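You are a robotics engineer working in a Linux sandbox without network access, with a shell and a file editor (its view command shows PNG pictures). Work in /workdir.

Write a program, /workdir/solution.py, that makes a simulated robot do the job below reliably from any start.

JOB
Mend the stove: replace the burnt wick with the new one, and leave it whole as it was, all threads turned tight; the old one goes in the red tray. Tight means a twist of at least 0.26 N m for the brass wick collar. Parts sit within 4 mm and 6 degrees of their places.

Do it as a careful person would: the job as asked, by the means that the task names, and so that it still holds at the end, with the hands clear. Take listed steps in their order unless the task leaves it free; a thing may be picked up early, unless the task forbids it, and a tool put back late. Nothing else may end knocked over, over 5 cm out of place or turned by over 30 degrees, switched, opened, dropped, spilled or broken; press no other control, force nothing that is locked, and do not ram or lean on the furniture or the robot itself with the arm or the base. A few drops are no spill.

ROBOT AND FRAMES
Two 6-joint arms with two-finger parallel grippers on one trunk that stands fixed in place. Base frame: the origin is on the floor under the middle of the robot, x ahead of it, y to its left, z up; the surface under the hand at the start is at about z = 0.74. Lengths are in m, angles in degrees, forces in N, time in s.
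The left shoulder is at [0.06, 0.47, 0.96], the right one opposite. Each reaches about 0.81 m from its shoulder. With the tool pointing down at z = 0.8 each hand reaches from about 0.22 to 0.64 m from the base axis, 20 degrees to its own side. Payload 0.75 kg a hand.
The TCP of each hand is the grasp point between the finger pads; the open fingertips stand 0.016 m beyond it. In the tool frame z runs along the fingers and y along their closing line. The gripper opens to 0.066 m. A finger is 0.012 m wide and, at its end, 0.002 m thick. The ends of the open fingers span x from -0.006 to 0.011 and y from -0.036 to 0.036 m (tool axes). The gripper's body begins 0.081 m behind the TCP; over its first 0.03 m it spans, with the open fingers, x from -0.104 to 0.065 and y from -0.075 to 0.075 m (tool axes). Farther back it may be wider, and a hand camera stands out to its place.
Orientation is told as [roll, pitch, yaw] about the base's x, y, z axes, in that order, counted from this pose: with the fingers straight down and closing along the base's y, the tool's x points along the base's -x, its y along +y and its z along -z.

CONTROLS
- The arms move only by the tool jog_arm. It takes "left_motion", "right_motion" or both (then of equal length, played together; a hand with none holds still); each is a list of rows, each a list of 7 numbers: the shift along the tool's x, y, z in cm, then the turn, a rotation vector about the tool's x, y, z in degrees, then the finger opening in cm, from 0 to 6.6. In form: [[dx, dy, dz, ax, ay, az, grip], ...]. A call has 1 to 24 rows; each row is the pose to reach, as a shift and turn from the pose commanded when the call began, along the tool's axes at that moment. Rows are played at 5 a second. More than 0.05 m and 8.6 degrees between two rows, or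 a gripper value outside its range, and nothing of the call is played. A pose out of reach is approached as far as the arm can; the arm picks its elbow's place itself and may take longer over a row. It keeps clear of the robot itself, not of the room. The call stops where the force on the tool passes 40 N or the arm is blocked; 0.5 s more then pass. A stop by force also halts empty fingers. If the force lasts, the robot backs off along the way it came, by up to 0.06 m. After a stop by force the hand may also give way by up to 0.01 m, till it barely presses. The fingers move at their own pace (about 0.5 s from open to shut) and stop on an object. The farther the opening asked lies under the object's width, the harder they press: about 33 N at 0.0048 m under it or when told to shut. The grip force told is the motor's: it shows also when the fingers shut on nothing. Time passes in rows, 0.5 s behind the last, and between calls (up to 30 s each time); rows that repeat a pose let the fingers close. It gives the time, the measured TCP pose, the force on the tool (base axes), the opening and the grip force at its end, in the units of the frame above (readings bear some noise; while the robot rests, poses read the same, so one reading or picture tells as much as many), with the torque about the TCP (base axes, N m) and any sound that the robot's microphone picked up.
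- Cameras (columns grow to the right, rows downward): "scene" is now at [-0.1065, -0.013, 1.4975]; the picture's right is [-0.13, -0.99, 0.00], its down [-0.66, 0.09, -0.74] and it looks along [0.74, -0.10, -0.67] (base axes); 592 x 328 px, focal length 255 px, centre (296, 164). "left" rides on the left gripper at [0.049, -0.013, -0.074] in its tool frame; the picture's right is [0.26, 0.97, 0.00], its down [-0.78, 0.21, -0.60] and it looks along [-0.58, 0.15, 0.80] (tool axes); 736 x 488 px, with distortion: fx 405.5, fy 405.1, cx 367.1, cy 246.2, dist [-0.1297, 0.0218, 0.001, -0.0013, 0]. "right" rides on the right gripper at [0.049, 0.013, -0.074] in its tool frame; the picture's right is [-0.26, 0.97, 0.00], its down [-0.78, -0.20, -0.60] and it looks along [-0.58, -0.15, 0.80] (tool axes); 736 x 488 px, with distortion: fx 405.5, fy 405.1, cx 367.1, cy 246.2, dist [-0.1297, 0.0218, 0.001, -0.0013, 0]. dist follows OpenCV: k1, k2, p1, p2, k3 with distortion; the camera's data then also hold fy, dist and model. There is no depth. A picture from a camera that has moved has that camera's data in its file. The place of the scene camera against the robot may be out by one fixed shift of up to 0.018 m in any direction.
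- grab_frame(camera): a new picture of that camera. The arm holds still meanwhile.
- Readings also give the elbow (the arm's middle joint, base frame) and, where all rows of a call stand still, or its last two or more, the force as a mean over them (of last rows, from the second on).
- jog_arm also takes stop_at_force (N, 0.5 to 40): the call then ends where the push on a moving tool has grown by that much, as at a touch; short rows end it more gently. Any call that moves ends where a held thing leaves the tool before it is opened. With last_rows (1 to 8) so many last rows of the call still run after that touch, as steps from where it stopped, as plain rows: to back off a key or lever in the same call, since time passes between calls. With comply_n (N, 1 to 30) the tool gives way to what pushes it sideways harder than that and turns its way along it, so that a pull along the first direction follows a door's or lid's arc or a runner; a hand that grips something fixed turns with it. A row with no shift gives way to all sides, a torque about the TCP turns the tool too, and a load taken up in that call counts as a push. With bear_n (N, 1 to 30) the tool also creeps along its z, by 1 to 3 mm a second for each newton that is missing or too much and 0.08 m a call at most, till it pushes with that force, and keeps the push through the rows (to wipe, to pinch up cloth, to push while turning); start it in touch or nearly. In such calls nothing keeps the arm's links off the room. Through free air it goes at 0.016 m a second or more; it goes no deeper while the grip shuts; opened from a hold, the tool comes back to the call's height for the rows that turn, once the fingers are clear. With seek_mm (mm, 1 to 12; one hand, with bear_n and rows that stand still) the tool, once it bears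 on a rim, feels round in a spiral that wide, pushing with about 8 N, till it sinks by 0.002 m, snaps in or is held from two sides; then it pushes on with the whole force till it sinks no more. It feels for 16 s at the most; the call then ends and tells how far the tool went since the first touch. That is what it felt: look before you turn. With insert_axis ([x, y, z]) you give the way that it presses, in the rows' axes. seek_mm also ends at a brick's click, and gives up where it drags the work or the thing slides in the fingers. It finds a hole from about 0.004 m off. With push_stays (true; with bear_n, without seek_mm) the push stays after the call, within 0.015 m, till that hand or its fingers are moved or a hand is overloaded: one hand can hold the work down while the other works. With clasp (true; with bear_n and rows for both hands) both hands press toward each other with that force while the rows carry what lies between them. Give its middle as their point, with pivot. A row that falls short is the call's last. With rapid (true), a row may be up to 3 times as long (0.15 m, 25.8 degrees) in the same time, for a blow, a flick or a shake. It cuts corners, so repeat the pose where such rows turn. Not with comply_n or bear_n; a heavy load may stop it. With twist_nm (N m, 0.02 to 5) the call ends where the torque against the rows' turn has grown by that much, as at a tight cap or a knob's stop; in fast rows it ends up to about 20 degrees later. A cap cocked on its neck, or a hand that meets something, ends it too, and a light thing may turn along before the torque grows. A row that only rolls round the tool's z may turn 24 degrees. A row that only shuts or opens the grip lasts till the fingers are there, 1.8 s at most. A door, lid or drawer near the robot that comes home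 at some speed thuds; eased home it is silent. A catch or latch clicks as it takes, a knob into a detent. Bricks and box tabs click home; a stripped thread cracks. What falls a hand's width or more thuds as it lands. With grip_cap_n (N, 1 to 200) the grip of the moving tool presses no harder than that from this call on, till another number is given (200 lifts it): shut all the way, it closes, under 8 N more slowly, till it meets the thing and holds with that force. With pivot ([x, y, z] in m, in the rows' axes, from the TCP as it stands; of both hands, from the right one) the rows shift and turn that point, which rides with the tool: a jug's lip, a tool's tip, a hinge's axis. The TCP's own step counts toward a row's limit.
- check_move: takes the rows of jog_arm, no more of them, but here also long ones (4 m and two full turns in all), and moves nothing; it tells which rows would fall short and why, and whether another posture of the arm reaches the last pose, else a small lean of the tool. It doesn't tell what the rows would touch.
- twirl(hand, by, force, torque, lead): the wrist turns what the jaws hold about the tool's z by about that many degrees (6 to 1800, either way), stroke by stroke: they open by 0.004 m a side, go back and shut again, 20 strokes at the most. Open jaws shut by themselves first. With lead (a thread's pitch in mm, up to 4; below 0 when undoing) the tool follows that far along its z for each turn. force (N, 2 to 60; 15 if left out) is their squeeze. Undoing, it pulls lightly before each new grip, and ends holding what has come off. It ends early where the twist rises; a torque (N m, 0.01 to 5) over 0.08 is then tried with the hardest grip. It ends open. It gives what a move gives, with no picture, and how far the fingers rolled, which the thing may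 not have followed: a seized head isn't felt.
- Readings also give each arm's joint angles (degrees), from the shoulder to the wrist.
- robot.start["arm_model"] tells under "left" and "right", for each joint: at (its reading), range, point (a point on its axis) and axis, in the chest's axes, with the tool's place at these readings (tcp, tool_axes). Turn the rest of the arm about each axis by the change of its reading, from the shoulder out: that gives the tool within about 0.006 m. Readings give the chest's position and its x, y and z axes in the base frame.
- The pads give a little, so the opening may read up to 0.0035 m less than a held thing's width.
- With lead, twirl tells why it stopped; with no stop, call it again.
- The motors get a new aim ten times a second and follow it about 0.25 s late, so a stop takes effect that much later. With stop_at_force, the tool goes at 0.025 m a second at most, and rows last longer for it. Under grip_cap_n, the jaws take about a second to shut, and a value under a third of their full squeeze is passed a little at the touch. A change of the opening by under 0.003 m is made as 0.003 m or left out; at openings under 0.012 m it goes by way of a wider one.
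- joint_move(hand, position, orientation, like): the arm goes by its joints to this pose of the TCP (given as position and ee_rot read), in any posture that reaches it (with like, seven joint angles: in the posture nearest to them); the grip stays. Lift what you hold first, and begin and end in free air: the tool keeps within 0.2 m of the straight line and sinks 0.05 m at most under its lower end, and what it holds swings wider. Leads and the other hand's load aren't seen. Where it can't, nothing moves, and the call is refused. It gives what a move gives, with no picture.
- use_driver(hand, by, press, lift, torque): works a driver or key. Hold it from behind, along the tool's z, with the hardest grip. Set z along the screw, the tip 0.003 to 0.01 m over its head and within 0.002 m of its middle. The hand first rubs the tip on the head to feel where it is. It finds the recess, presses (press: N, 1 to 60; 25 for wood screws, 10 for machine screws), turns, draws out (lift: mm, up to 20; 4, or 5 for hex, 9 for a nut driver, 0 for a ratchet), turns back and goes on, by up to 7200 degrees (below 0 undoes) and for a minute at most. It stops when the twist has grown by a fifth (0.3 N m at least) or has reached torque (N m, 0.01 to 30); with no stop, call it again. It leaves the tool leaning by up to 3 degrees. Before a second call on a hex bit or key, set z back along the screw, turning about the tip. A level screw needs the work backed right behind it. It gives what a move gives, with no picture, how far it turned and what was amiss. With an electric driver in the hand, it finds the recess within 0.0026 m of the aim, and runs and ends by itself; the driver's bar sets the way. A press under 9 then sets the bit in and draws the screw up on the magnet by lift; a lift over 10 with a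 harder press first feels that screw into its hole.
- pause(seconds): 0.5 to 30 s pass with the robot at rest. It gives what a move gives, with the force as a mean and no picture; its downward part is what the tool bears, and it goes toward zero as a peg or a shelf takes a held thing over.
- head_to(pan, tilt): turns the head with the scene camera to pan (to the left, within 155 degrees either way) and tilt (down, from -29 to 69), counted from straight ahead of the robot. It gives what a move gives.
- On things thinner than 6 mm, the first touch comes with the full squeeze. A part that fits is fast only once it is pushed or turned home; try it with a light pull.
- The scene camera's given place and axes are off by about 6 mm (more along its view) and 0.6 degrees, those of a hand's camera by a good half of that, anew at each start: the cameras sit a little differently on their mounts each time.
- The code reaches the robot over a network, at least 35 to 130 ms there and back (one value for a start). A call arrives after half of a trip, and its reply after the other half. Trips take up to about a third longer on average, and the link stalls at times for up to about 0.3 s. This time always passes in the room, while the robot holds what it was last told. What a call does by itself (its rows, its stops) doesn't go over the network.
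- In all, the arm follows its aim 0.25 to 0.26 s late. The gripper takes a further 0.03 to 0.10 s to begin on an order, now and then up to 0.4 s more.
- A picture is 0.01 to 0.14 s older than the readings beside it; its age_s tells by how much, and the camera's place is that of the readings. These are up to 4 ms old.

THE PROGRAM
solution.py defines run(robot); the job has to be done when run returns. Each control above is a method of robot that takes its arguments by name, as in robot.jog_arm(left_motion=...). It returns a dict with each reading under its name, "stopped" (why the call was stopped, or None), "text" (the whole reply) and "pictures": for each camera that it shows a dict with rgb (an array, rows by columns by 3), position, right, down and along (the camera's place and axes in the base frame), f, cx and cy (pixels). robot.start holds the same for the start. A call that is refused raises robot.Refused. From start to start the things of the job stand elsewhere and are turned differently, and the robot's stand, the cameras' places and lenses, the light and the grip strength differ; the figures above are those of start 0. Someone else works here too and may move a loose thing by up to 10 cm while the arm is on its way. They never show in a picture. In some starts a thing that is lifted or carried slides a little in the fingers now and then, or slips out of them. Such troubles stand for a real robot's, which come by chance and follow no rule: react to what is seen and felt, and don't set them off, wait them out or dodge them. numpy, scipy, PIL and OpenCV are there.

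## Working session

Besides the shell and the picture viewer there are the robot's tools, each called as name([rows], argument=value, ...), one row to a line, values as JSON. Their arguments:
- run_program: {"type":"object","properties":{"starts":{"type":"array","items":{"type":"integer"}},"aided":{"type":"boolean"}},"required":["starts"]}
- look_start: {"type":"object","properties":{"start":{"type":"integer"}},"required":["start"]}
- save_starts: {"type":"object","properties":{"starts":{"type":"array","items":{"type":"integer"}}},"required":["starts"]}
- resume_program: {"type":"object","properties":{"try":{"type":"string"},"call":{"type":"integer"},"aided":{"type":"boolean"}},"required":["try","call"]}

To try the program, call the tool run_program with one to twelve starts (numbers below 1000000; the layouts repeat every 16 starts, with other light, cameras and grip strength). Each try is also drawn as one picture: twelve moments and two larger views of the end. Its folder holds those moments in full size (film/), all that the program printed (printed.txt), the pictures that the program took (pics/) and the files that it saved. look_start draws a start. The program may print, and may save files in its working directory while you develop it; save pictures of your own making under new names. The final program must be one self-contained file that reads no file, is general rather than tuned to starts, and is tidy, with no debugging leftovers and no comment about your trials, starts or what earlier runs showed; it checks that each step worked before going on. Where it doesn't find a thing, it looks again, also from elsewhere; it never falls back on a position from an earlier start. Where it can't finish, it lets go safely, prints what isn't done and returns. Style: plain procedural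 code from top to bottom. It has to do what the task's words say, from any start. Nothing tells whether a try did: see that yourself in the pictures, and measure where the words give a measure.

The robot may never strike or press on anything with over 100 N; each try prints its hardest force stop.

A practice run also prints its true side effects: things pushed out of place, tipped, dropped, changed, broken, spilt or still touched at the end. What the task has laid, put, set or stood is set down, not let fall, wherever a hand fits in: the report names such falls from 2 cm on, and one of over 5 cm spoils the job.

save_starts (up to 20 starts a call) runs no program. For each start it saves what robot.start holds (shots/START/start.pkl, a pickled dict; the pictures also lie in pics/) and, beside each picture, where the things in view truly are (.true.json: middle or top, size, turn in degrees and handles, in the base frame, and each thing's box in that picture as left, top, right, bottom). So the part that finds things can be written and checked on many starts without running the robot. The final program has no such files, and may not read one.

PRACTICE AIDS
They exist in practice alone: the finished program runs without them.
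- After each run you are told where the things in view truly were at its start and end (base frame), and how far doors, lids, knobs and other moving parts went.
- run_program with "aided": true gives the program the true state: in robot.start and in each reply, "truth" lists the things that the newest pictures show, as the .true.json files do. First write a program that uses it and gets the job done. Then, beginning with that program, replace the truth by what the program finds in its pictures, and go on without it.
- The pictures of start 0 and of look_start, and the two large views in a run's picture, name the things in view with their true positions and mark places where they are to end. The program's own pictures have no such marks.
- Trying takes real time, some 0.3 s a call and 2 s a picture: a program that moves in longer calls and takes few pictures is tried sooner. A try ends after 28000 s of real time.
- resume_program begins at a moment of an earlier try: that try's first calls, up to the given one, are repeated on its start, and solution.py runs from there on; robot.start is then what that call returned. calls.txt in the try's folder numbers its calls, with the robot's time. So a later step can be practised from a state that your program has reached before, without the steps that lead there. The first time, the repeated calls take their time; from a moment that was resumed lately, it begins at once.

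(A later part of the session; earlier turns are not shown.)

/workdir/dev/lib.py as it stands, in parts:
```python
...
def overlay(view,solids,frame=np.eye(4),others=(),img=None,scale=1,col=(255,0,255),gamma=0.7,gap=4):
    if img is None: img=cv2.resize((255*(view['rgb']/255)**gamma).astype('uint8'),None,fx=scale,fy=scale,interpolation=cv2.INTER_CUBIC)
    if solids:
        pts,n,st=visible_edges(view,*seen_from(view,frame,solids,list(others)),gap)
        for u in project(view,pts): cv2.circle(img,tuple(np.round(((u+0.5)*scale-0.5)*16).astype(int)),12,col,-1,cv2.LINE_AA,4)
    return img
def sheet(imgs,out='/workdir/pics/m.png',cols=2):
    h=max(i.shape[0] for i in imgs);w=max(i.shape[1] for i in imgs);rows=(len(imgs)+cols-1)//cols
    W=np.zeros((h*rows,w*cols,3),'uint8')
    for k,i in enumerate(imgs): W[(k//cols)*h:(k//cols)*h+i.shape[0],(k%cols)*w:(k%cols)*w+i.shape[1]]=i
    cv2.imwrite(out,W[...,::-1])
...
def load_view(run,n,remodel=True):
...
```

run_program(starts=[28,29,30,31,32,33,34,35,36,37,38,39], aided=true)

```text
start 28: the program ran to its end; ended at 1104 s after 525 calls; force stops 0; side effects: none; picture: runs/025_start28/film.png
truly, at the start (base frame, m): new wick middle [0.529, -0.108, 0.763], turned -30.0 degrees; flame spreader middle [0.55, 0.15, 0.86], turned -90.0 degrees; stove chimney middle [0.55, 0.15, 0.85], turned -90.0 degrees; stove top plate middle [0.55, 0.15, 0.902], turned -90.0 degrees; iron pan rest middle [0.55, 0.15, 0.913], turned -90.0 degrees; stove scrap top [0.373, -0.14, 0.744], turned 45.0 degrees; paraffin stove tank middle [0.539, 0.151, 0.799], turned -90.0 degrees; red tray middle [0.373, -0.14, 0.755], turned 45.0 degrees; paraffin stove leaflet middle [0.806, 0.212, 0.873], turned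 -99.0 degrees
truly, at the end (base frame, m): flame spreader middle [0.549, 0.151, 0.86], turned -91.0 degrees; burner cone middle [0.55, 0.15, 0.844], turned -76.0 degrees; stove chimney middle [0.55, 0.151, 0.85], turned -92.0 degrees; stove top plate middle [0.55, 0.149, 0.902], turned -83.0 degrees; iron pan rest middle [0.549, 0.15, 0.913], turned -91.0 degrees; burnt wick middle [0.379, -0.144, 0.767], turned -119.0 degrees; stove scrap top [0.374, -0.141, 0.744], turned 45.0 degrees
DROP chimney 3
Trying again: the chimney slipped out of the fingers.
DROP new wick 8
DROP burner cone 11
Trying again: the burner cone slipped out of the fingers.
DROP top plate 13
Trying again: the top plate slipped out of the fingers.
The stove is mended.

start 29: the program ran to its end; ended at 1041 s after 496 calls; force stops 0; side effects: none; picture: runs/025_start29/film.png
truly, at the start (base frame, m): new wick middle [0.582, 0.095, 0.763], turned 59.0 degrees; flame spreader middle [0.55, 0.25, 0.86], turned -90.0 degrees; burner cone middle [0.55, 0.25, 0.844], turned -90.0 degrees; stove chimney middle [0.55, 0.25, 0.85], turned -90.0 degrees; stove top plate middle [0.55, 0.25, 0.902], turned -90.0 degrees; iron pan rest middle [0.55, 0.25, 0.913], turned -90.0 degrees; stove scrap top [0.377, 0.055, 0.744], turned -91.0 degrees; red tray middle [0.377, 0.055, 0.755], turned -91.0 degrees; paraffin stove tank middle [0.539, 0.251, 0.799], turned -90.0 degrees
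truly, at the end (base frame, m): flame spreader middle [0.549, 0.25, 0.86], turned -90.0 degrees; burner cone middle [0.549, 0.251, 0.844], turned -90.0 degrees; stove chimney middle [0.549, 0.251, 0.85], turned -91.0 degrees; stove top plate middle [0.549, 0.251, 0.902], turned -94.0 degrees; iron pan rest middle [0.55, 0.252, 0.913], turned -2.0 degrees; burnt wick middle [0.38, 0.053, 0.767], turned -119.0 degrees; stove scrap top [0.378, 0.054, 0.744], turned -91.0 degrees; paraffin stove tank middle [0.538, 0.251, 0.799], turned -93.0 degrees
DROP pan rest 1
Trying again: the pan rest slipped out of the fingers.
Trying again: the pan rest slipped out of the fingers.
DROP pan rest 14
Trying again: the pan rest slipped out of the fingers.
The stove is mended.

start 30: the program ran to its end; ended at 985 s after 461 calls; force stops 0; side effects: none; picture: runs/025_start30/film.png
truly, at the start (base frame, m): new wick middle [0.506, 0.081, 0.763], turned -32.0 degrees; flame spreader middle [0.55, 0.3, 0.86], turned -90.0 degrees; burner cone middle [0.55, 0.3, 0.844], turned -90.0 degrees; stove chimney middle [0.55, 0.3, 0.85], turned -90.0 degrees; stove top plate middle [0.55, 0.3, 0.902], turned -90.0 degrees; iron pan rest middle [0.55, 0.3, 0.913], turned -90.0 degrees; stove scrap top [0.351, 0.054, 0.744], turned -48.0 degrees; red tray middle [0.351, 0.054, 0.755], turned -48.0 degrees
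truly, at the end (base frame, m): flame spreader middle [0.549, 0.298, 0.86], turned -91.0 degrees; burner cone middle [0.548, 0.3, 0.844], turned -92.0 degrees; stove chimney middle [0.548, 0.299, 0.85], turned -93.0 degrees; stove top plate middle [0.547, 0.301, 0.902], turned -82.0 degrees; iron pan rest middle [0.546, 0.301, 0.913], turned -91.0 degrees; burnt wick middle [0.349, 0.052, 0.767], turned -112.0 degrees; stove scrap top [0.352, 0.054, 0.744], turned -48.0 degrees; paraffin stove tank middle [0.537, 0.3, 0.799], turned -92.0 degrees
DROP top plate 2
Trying again: the top plate slipped out of the fingers.
DROP chimney 3
Trying again: the chimney slipped out of the fingers.
DROP burnt wick 7
Trying again: the burnt wick slipped out of the fingers.
Trying again: the chimney is not where it should be.
Trying again: the top plate slipped out of the fingers.
The stove is mended.

start 31: the program ran to its end; ended at 1126 s after 552 calls; force stops 0; side effects: none; picture: runs/025_start31/film.png
truly, at the start (base frame, m): new wick middle [0.612, 0.061, 0.763], turned -50.0 degrees; flame spreader middle [0.6, 0.25, 0.86], turned -90.0 degrees; burner cone middle [0.6, 0.25, 0.844], turned -90.0 degrees; stove chimney middle [0.6, 0.25, 0.85], turned -90.0 degrees; stove top plate middle [0.6, 0.25, 0.902], turned -90.0 degrees; iron pan rest middle [0.6, 0.25, 0.913], turned -90.0 degrees; stove scrap top [0.388, 0.103, 0.744], turned 79.0 degrees; red tray middle [0.388, 0.103, 0.755], turned 79.0 degrees
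truly, at the end (base frame, m): flame spreader middle [0.6, 0.254, 0.86], turned -96.0 degrees; burner cone middle [0.601, 0.253, 0.844], turned -94.0 degrees; stove chimney middle [0.6, 0.253, 0.85], turned -94.0 degrees; stove top plate middle [0.6, 0.253, 0.902], turned -95.0 degrees; iron pan rest middle [0.6, 0.253, 0.913], turned -4.0 degrees; burnt wick middle [0.387, 0.097, 0.767], turned 130.0 degrees; stove scrap top [0.389, 0.102, 0.744], turned 79.0 degrees; paraffin stove tank middle [0.589, 0.255, 0.799], turned -94.0 degrees
DROP pan rest 1
Trying again: the pan rest slipped out of the fingers.
DROP burnt wick 7
Trying again: the burnt wick slipped out of the fingers.
DROP burner cone 11
Trying again: the burner cone slipped out of the fingers.
DROP top plate 13
Trying again: the top plate slipped out of the fingers.
The stove is mended.

start 32: the program ran to its end; ended at 260 s after 109 calls; force stops 0; side effects: none; picture: runs/025_start32/film.png
truly, at the start (base frame, m): new wick middle [0.382, 0.047, 0.763], turned -6.0 degrees; flame spreader middle [0.55, 0.15, 0.86], turned -90.0 degrees; burner cone middle [0.55, 0.15, 0.844], turned -90.0 degrees; stove chimney middle [0.55, 0.15, 0.85], turned -90.0 degrees; stove top plate middle [0.55, 0.15, 0.902], turned -90.0 degrees; iron pan rest middle [0.55, 0.15, 0.913], turned -90.0 degrees; stove scrap top [0.544, -0.225, 0.744], turned -123.0 degrees; paraffin stove tank middle [0.539, 0.151, 0.799], turned -90.0 degrees; red tray middle [0.544, -0.225, 0.755], turned -123.0 degrees
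truly, at the end (base frame, m): new wick middle [0.382, 0.047, 0.763], turned -6.0 degrees; flame spreader middle [0.55, 0.15, 0.86], turned -90.0 degrees; burner cone middle [0.55, 0.15, 0.844], turned -90.0 degrees; stove chimney middle [0.549, 0.15, 0.85], turned -89.0 degrees; stove top plate middle [0.657, 0.333, 0.764], turned -1.0 degrees; iron pan rest middle [0.591, 0.43, 0.754], turned -49.0 degrees; stove scrap top [0.544, -0.225, 0.744], turned -123.0 degrees; red tray middle [0.544, -0.225, 0.755], turned -123.0 degrees
DROP top plate 2
Trying again: the top plate slipped out of the fingers.
Stopped: the top plate is nowhere to be found.
Not done: taking the stove apart, putting the burnt wick in the red tray, fitting the new wick, screwing the collar tight, putting the stove together.

start 33: the program ran to its end; ended at 515 s after 229 calls; force stops 0; side effects: none; picture: runs/025_start33/film.png
truly, at the start (base frame, m): new wick middle [0.537, 0.062, 0.763], turned 105.0 degrees; flame spreader middle [0.55, 0.25, 0.86], turned -90.0 degrees; burner cone middle [0.55, 0.25, 0.844], turned -90.0 degrees; stove chimney middle [0.55, 0.25, 0.85], turned -90.0 degrees; stove top plate middle [0.55, 0.25, 0.902], turned -90.0 degrees; iron pan rest middle [0.55, 0.25, 0.913], turned -90.0 degrees; stove scrap top [0.359, -0.046, 0.744], turned -51.0 degrees; red tray middle [0.359, -0.046, 0.755], turned -51.0 degrees; paraffin stove tank middle [0.539, 0.251, 0.799], turned -90.0 degrees
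truly, at the end (base frame, m): new wick middle [0.558, 0.135, 0.762], turned -157.0 degrees; flame spreader middle [0.39, 0.337, 0.76], turned -89.0 degrees; burner cone middle [0.463, 0.429, 0.781], turned -73.0 degrees; stove chimney middle [0.396, 0.648, 0.794], turned -26.0 degrees; stove top plate middle [0.585, 0.792, 0.75], turned -30.0 degrees; iron pan rest middle [0.588, 0.53, 0.754], turned -39.0 degrees; brass wick collar middle [0.36, 0.239, 0.765], turned -129.0 degrees; burnt wick middle [0.363, -0.05, 0.767], turned -127.0 degrees; stove scrap top [0.358, -0.045, 0.744], turned -51.0 degrees; paraffin stove tank middle [0.539, 0.251, 0.799], turned -90.0 degrees
DROP wick collar 6
Trying again: the wick collar slipped out of the fingers.
DROP new wick 8
Trying again: the new wick slipped out of the fingers.
Stopped: the new wick cannot be brought to its place from where it is.
Not done: fitting the new wick, screwing the collar tight, putting the stove together.

start 34: the program ran to its end; ended at 1011 s after 443 calls; force stops 0; side effects: none; picture: runs/025_start34/film.png
truly, at the start (base frame, m): new wick middle [0.328, 0.069, 0.763], turned 120.0 degrees; flame spreader middle [0.55, 0.25, 0.86], turned -90.0 degrees; burner cone middle [0.55, 0.25, 0.844], turned -90.0 degrees; stove chimney middle [0.55, 0.25, 0.85], turned -90.0 degrees; stove top plate middle [0.55, 0.25, 0.902], turned -90.0 degrees; iron pan rest middle [0.55, 0.25, 0.913], turned -90.0 degrees; stove scrap top [0.533, 0.032, 0.744], turned 96.0 degrees; red tray middle [0.533, 0.032, 0.755], turned 96.0 degrees; paraffin stove tank middle [0.538, 0.251, 0.799], turned -90.0 degrees
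truly, at the end (base frame, m): flame spreader middle [0.549, 0.249, 0.86], turned -90.0 degrees; burner cone middle [0.549, 0.248, 0.844], turned -90.0 degrees; stove chimney middle [0.526, 0.606, 0.799], turned 99.0 degrees; stove top plate middle [0.62, 0.728, 0.75], turned -37.0 degrees; iron pan rest middle [0.6, 0.519, 0.754], turned -40.0 degrees; burnt wick middle [0.539, 0.028, 0.767], turned -109.0 degrees; stove scrap top [0.534, 0.032, 0.744], turned 96.0 degrees; paraffin stove tank middle [0.538, 0.251, 0.799], turned -91.0 degrees
DROP pan rest 1
Trying again: the pan rest slipped out of the fingers.
DROP top plate 2
Trying again: the top plate slipped out of the fingers.
DROP chimney 12
Trying again: the chimney slipped out of the fingers.
Stopped: the chimney is nowhere to be found.
Not done: putting the stove together.

start 35: the program ran to its end; ended at 672 s after 269 calls; force stops 0; side effects: none; picture: runs/025_start35/film.png
truly, at the start (base frame, m): new wick middle [0.313, 0.023, 0.763], turned 125.0 degrees; flame spreader middle [0.55, 0.2, 0.86], turned -90.0 degrees; burner cone middle [0.55, 0.2, 0.844], turned -90.0 degrees; stove chimney middle [0.55, 0.2, 0.85], turned -90.0 degrees; stove top plate middle [0.55, 0.2, 0.902], turned -90.0 degrees; iron pan rest middle [0.55, 0.2, 0.913], turned -90.0 degrees; stove scrap top [0.536, -0.007, 0.744], turned -55.0 degrees; paraffin stove tank middle [0.539, 0.201, 0.799], turned -90.0 degrees; red tray middle [0.536, -0.007, 0.755], turned -55.0 degrees
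truly, at the end (base frame, m): new wick middle [0.313, 0.023, 0.763], turned 125.0 degrees; flame spreader middle [0.388, 0.285, 0.76], turned -90.0 degrees; burner cone middle [0.459, 0.375, 0.781], turned -73.0 degrees; stove chimney middle [0.394, 0.595, 0.794], turned -29.0 degrees; stove top plate middle [0.581, 0.737, 0.75], turned -31.0 degrees; iron pan rest middle [0.594, 0.469, 0.754], turned -43.0 degrees; brass wick collar middle [0.359, 0.186, 0.765], turned -72.0 degrees; burnt wick middle [0.546, 0.002, 0.766], turned -150.0 degrees; stove scrap top [0.536, -0.007, 0.744], turned -55.0 degrees; paraffin stove tank middle [0.539, 0.201, 0.799], turned -90.0 degrees
DROP top plate 2
Trying again: the top plate slipped out of the fingers.
DROP burnt wick 7
Trying again: the burnt wick slipped out of the fingers.
Stopped: the burnt wick is nowhere to be found.
Not done: putting the burnt wick in the red tray, fitting the new wick, screwing the collar tight, putting the stove together.

start 36: the program ran to its end; ended at 1292 s after 581 calls; force stops 0; side effects: none; picture: runs/025_start36/film.png
truly, at the start (base frame, m): new wick middle [0.459, 0.044, 0.763], turned -76.0 degrees; flame spreader middle [0.55, 0.3, 0.86], turned -90.0 degrees; burner cone middle [0.55, 0.3, 0.844], turned -90.0 degrees; stove chimney middle [0.55, 0.3, 0.85], turned -90.0 degrees; stove top plate middle [0.55, 0.3, 0.902], turned -90.0 degrees; iron pan rest middle [0.55, 0.3, 0.913], turned -90.0 degrees; stove scrap top [0.604, -0.051, 0.744], turned -88.0 degrees; paraffin stove tank middle [0.538, 0.301, 0.799], turned -90.0 degrees; red tray middle [0.604, -0.051, 0.755], turned -88.0 degrees
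truly, at the end (base frame, m): stove chimney middle [0.545, 0.3, 0.85], turned -93.0 degrees; stove top plate middle [0.545, 0.3, 0.902], turned -94.0 degrees; iron pan rest middle [0.545, 0.299, 0.913], turned -94.0 degrees; burnt wick middle [0.608, -0.05, 0.767], turned -122.0 degrees; stove scrap top [0.604, -0.05, 0.744], turned -88.0 degrees; paraffin stove tank middle [0.533, 0.301, 0.799], turned -94.0 degrees
DROP chimney 3
Trying again: the chimney slipped out of the fingers.
DROP flame spreader 5
Trying again: the flame spreader slipped out of the fingers.
DROP wick collar 6
Trying again: the wick collar slipped out of the fingers.
DROP pan rest 14
Trying again: the pan rest slipped out of the fingers.
Trying again: the pan rest is not where it should be.
Stopped: the pan rest is nowhere to be found.
Not done: putting the stove together.

start 37: the program ran to its end; ended at 1117 s after 528 calls; force stops 0; side effects: none; picture: runs/025_start37/film.png
truly, at the start (base frame, m): new wick middle [0.387, 0.225, 0.763], turned 14.0 degrees; flame spreader middle [0.55, 0.3, 0.86], turned -90.0 degrees; burner cone middle [0.55, 0.3, 0.844], turned -90.0 degrees; stove chimney middle [0.55, 0.3, 0.85], turned -90.0 degrees; stove top plate middle [0.55, 0.3, 0.902], turned -90.0 degrees; iron pan rest middle [0.55, 0.3, 0.913], turned -90.0 degrees; stove scrap top [0.547, 0.028, 0.744], turned 112.0 degrees; red tray middle [0.547, 0.028, 0.755], turned 112.0 degrees
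truly, at the end (base frame, m): flame spreader middle [0.551, 0.299, 0.86], turned 125.0 degrees; burner cone middle [0.55, 0.299, 0.844], turned -90.0 degrees; stove chimney middle [0.55, 0.299, 0.85], turned -94.0 degrees; stove top plate middle [0.549, 0.3, 0.902], turned 148.0 degrees; iron pan rest middle [0.548, 0.3, 0.913], turned -91.0 degrees; burnt wick middle [0.546, 0.024, 0.767], turned -107.0 degrees; stove scrap top [0.548, 0.027, 0.744], turned 112.0 degrees; paraffin stove tank middle [0.539, 0.301, 0.799], turned -90.0 degrees
Trying again: the pan rest slipped out of the fingers.
DROP top plate 2
Trying again: the top plate slipped out of the fingers.
Trying again: the fingers did not close on the new wick as they should.
DROP flame spreader 10
Trying again: the flame spreader slipped out of the fingers.
Trying again: the chimney is not where it should be.
DROP top plate 13
Trying again: the top plate slipped out of the fingers.
The stove is mended.

start 38: the program ran to its end; ended at 1064 s after 517 calls; force stops 0; side effects: none; picture: runs/025_start38/film.png
truly, at the start (base frame, m): new wick middle [0.599, 0.053, 0.763], turned 166.0 degrees; flame spreader middle [0.55, 0.2, 0.86], turned -90.0 degrees; burner cone middle [0.55, 0.2, 0.844], turned -90.0 degrees; stove chimney middle [0.55, 0.2, 0.85], turned -90.0 degrees; stove top plate middle [0.55, 0.2, 0.902], turned -90.0 degrees; iron pan rest middle [0.55, 0.2, 0.913], turned -90.0 degrees; stove scrap top [0.536, -0.078, 0.744], turned -57.0 degrees; red tray middle [0.536, -0.078, 0.755], turned -57.0 degrees; paraffin stove tank middle [0.538, 0.201, 0.799], turned -90.0 degrees
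truly, at the end (base frame, m): flame spreader middle [0.541, 0.199, 0.86], turned -87.0 degrees; burner cone middle [0.541, 0.198, 0.844], turned -72.0 degrees; stove chimney middle [0.539, 0.199, 0.85], turned -88.0 degrees; stove top plate middle [0.538, 0.2, 0.902], turned -77.0 degrees; iron pan rest middle [0.538, 0.199, 0.913], turned -87.0 degrees; burnt wick middle [0.514, -0.069, 0.767], turned -97.0 degrees; paraffin stove tank middle [0.529, 0.2, 0.799], turned -87.0 degrees
DROP chimney 3
Trying again: the chimney slipped out of the fingers.
DROP burner cone 4
Trying again: the burner cone slipped out of the fingers.
DROP wick collar 6
Trying again: the wick collar slipped out of the fingers.
Trying again: the wick collar slipped out of the fingers.
Trying again: the top plate slipped out of the fingers.
The stove is mended.

start 39: the program ran to its end; ended at 966 s after 463 calls; force stops 0; side effects: none; picture: runs/025_start39/film.png
truly, at the start (base frame, m): new wick middle [0.387, 0.021, 0.763], turned 65.0 degrees; flame spreader middle [0.55, 0.25, 0.86], turned -90.0 degrees; burner cone middle [0.55, 0.25, 0.844], turned -90.0 degrees; stove chimney middle [0.55, 0.25, 0.85], turned -90.0 degrees; stove top plate middle [0.55, 0.25, 0.902], turned -90.0 degrees; iron pan rest middle [0.55, 0.25, 0.913], turned -90.0 degrees; stove scrap top [0.575, -0.007, 0.744], turned 57.0 degrees; paraffin stove tank middle [0.539, 0.251, 0.799], turned -90.0 degrees; red tray middle [0.575, -0.007, 0.755], turned 57.0 degrees
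truly, at the end (base frame, m): flame spreader middle [0.551, 0.249, 0.86], turned -90.0 degrees; burner cone middle [0.552, 0.249, 0.844], turned -90.0 degrees; stove chimney middle [0.552, 0.249, 0.85], turned -90.0 degrees; stove top plate middle [0.551, 0.25, 0.902], turned -92.0 degrees; iron pan rest middle [0.552, 0.25, 0.913], turned -90.0 degrees; burnt wick middle [0.576, -0.01, 0.767], turned -78.0 degrees; stove scrap top [0.575, -0.007, 0.744], turned 57.0 degrees; paraffin stove tank middle [0.539, 0.251, 0.799], turned -91.0 degrees
DROP burner cone 4
Trying again: the left arm was stopped on its way.
DROP burnt wick 7
Trying again: the burnt wick slipped out of the fingers.
DROP new wick 8
Trying again: the new wick slipped out of the fingers.
The stove is mended.
```

```bash
cd /workdir && cat dev/t53.py; for s in 32 34 35 36; do echo == $s; tac runs/025_start$s/dbg.txt | sed '/DROP/q' | tac | grep -v -e travel -e 'inspect(' -e 'settle' -e 'move(' -e 'press(' -e 'observe(.,tank' | sed -e 's/  */ /g' -e 's/\[ /[/g' | cut -c1-230 | head -16; done
```

```text
exec(open('/workdir/dev/lib.py').read())
run=sys.argv[1];ims=[]
for n in sys.argv[2:]:
    v=load_view(run,int(n))
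    print(n,{k:(x['centre'],x.get('tilt')) for k,x in v['truth'].items() if 'centre' in x})
    ims.append(overlay(v,[]))
sheet(ims,cols=2 if len(ims)<5 else 3)
== 32
 DROP top plate at [551. 150. 922.] tcp [0.5299, 0.3046, 0.9438]
 find(top plate) [call 46 t 109 real 187]
 look 12 left call 48
 search(.,top plate,.,0.16) -> ['sh 0.35 li 0.42 n 43 [659. 330. 761.] tilt 178 yaw -180']
 look 13 left call 50
 look_again(left,top plate,.) -> ['truth d=[2. -3. -13.] tilt 170 yaw -1.0']
 look 14 scene call 53
 search(.,top plate,.,0.75) -> ['sh 0.59 li 0.36 n 23 [665. 345. 761.] tilt 179 yaw -180', 'sh 0.35 li 0.27 n 14 [672. 352. 740.] tilt 0 yaw -0']
 look 15 left call 55
 search(.,top plate,.,0.06) -> []
 look 16 left call 57
 search(.,top plate,.,0.06) -> []
 look 17 scene call 60
 search(.,top plate,.,0.75) -> ['sh 0.61 li 0.36 n 24 [667. 345. 760.] tilt 179 yaw 180', 'sh 0.36 li 0.25 n 14 [674. 355. 741.] tilt 0 yaw 0']
 look 18 left call 62
 search(.,top plate,.,0.06) -> []
== 34
 DROP chimney at [403. 648. 759.] tcp [0.5205, 0.318, 1.0254]
 find(chimney) [call 394 t 845 real 1216]
 look 68 left call 396
 search(.,chimney,.,0.16) -> []
 look 69 scene call 399
 search(.,chimney,.,0.75) -> []
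 look 70 scene call 401
 search(.,chimney,.,0.75) -> []
 look 71 left call 403
 search(.,chimney,.,0.16) -> []
 look 72 left call 405
 search(.,chimney,.,0.16) -> []
 look 73 left call 407
 search(.,chimney,.,0.16) -> []
 look 74 left call 409
 search(.,chimney,.,0.16) -> []
== 35
 DROP burnt wick at [549. 202. 878.] tcp [0.5075, 0.0084, 0.8507]
 find(burnt wick) [call 199 t 449 real 677]
 look 36 left call 201
 search(.,burnt wick,.,0.16) -> ['sh 0.52 li 0.40 n 11 [510. 174. 766.] tilt 123 yaw 29']
 look 37 left call 203
 look_again(left,burnt wick,.) -> ['truth d=[-53. 162. -13.] tilt 95 yaw -150.0']
 look 38 scene call 206
 search(.,burnt wick,.,0.75) -> ['sh 0.43 li 0.47 n 9 [683. 781. 739.] tilt 0 yaw -0', 'sh 0.37 li 0.48 n 17 [721. 778. 764.] tilt 95 yaw -38']
 look 39 left call 208
 search(.,burnt wick,.,0.06) -> []
 look 40 left call 210
 search(.,burnt wick,.,0.06) -> []
 look 41 scene call 213
 search(.,burnt wick,.,0.75) -> ['sh 0.38 li 0.59 n 17 [682. 882. 740.] tilt 0 yaw 0', 'sh 0.41 li 0.45 n 9 [684. 750. 740.] tilt 0 yaw -0', 'sh 0.35 li 0.50 n 13 [745. 788. 764.] tilt 95 yaw 22']
 look 42 left call 215
 search(.,burnt wick,.,0.06) -> []
== 36
 DROP pan rest at [582. 538. 760.] tcp [0.528, 0.3164, 0.9643]
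 find(pan rest) [call 498 t 1074 real 1519]
 look 91 left call 500
 search(.,pan rest,.,0.16) -> ['sh 0.78 li 0.67 n 98 [662. 379. 924.] tilt 91 yaw 11', 'sh 0.69 li 0.53 n 18 [555. 297. 879.] tilt 70 yaw 143', 'sh 0.64 li 0.55 n 24 [535. 298. 893.] tilt 59 yaw -129']
 look 92 left call 502
 look_again(left,pan rest,.) -> ['sh 0.50 first 0.53 n 18 [549. 301. 911.] tilt 7', 'truth d=[121. 66. 11.] tilt 0 yaw -94.0']
 note_found(pan rest,.) -> fallen True on None truth d=[5. 2. -2.] tilt 0 yaw -94.0
 plan_pick(pan rest,top plate) -> left top lean 0 world lean 7 q [16. 33. 68. 4. 83. -29.] cpu 127
 pick_up(left,pan rest,hold,.) [call 502 t 1088 real 1538]
 look 93 left call 504
 observe(.,pan rest,.,.,{'least': 0.27}) -> True sh 0.39 n 42 moved [0.3 0.2 1.4] [1.2 0.4 0.2] at [547.2 300.8 898.1] tilt 7.6 yaw -93.9 truth d=[5. 2. -1.] tilt 0 yaw -94.0
 come_in(left,.) [call 504 t 1092 real 1543]
 set_fingers(left,0.0,200.0) -> calls 1 p=[530.4 321.2 926.7] err=[-1.1 -1.8 1.5] 0.4deg F=[-4.8, 0.8, 0.1] Tz=-0.07 gap=8.4 q6=-28.3
 lift_off(left) [call 512 t 1107 real 1560]
 set_down(left,top plate,.) [call 514 t 1112 real 1569]
 look 94 left call 516
```

```bash
cd /workdir && export OMP_NUM_THREADS=1 OPENBLAS_NUM_THREADS=1; cat > dev/t59.py <<'E'
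# sheet from several runs: RUN:N ...
exec(open('/workdir/dev/lib.py').read())
ims=[]
for a in sys.argv[2:]:
    run,n=a.split(':');v=load_view(run,int(n))
    print(a,{k.split()[-1]:(x['centre'],x.get('tilt')) for k,x in v['truth'].items() if 'centre' in x and sys.argv[1] in k})
    ims.append(cv2.resize(overlay(v,[]),(600,398)))
sheet(ims,cols=2 if len(ims)<5 else 3)
E
python3 dev/t59.py zz 025_start32:12 025_start32:13 025_start32:15 025_start34:68 025_start34:69 025_start35:36; grep -A3 'look 68' runs/025_start34/dbg.txt | cut -c1-200 | head -3; python3 dev/t59.py chimney 025_start34:68 >/dev/null;  python3 dev/t59.py zz 025_start32:12 025_start32:13 025_start32:15 025_start34:68 025_start34:69 025_start35:36 >/dev/null
```

```text
025_start32:12 {}
025_start32:13 {}
025_start32:15 {}
025_start34:68 {}
025_start34:69 {}
025_start35:36 {}
      look 68 left call 396
      observe(.,tank,.,.,.) -> True sh 0.67 n 171 moved [ 1.6 -0.9  0.5] [ 0.4 -0.3 -0.3] at [551.2 249.  740.3] tilt 0.5 yaw -90.6 truth d=[ 13.  -2. -27.] tilt 0 yaw -91.0
      search(.,chimney,.,0.16) -> []
```

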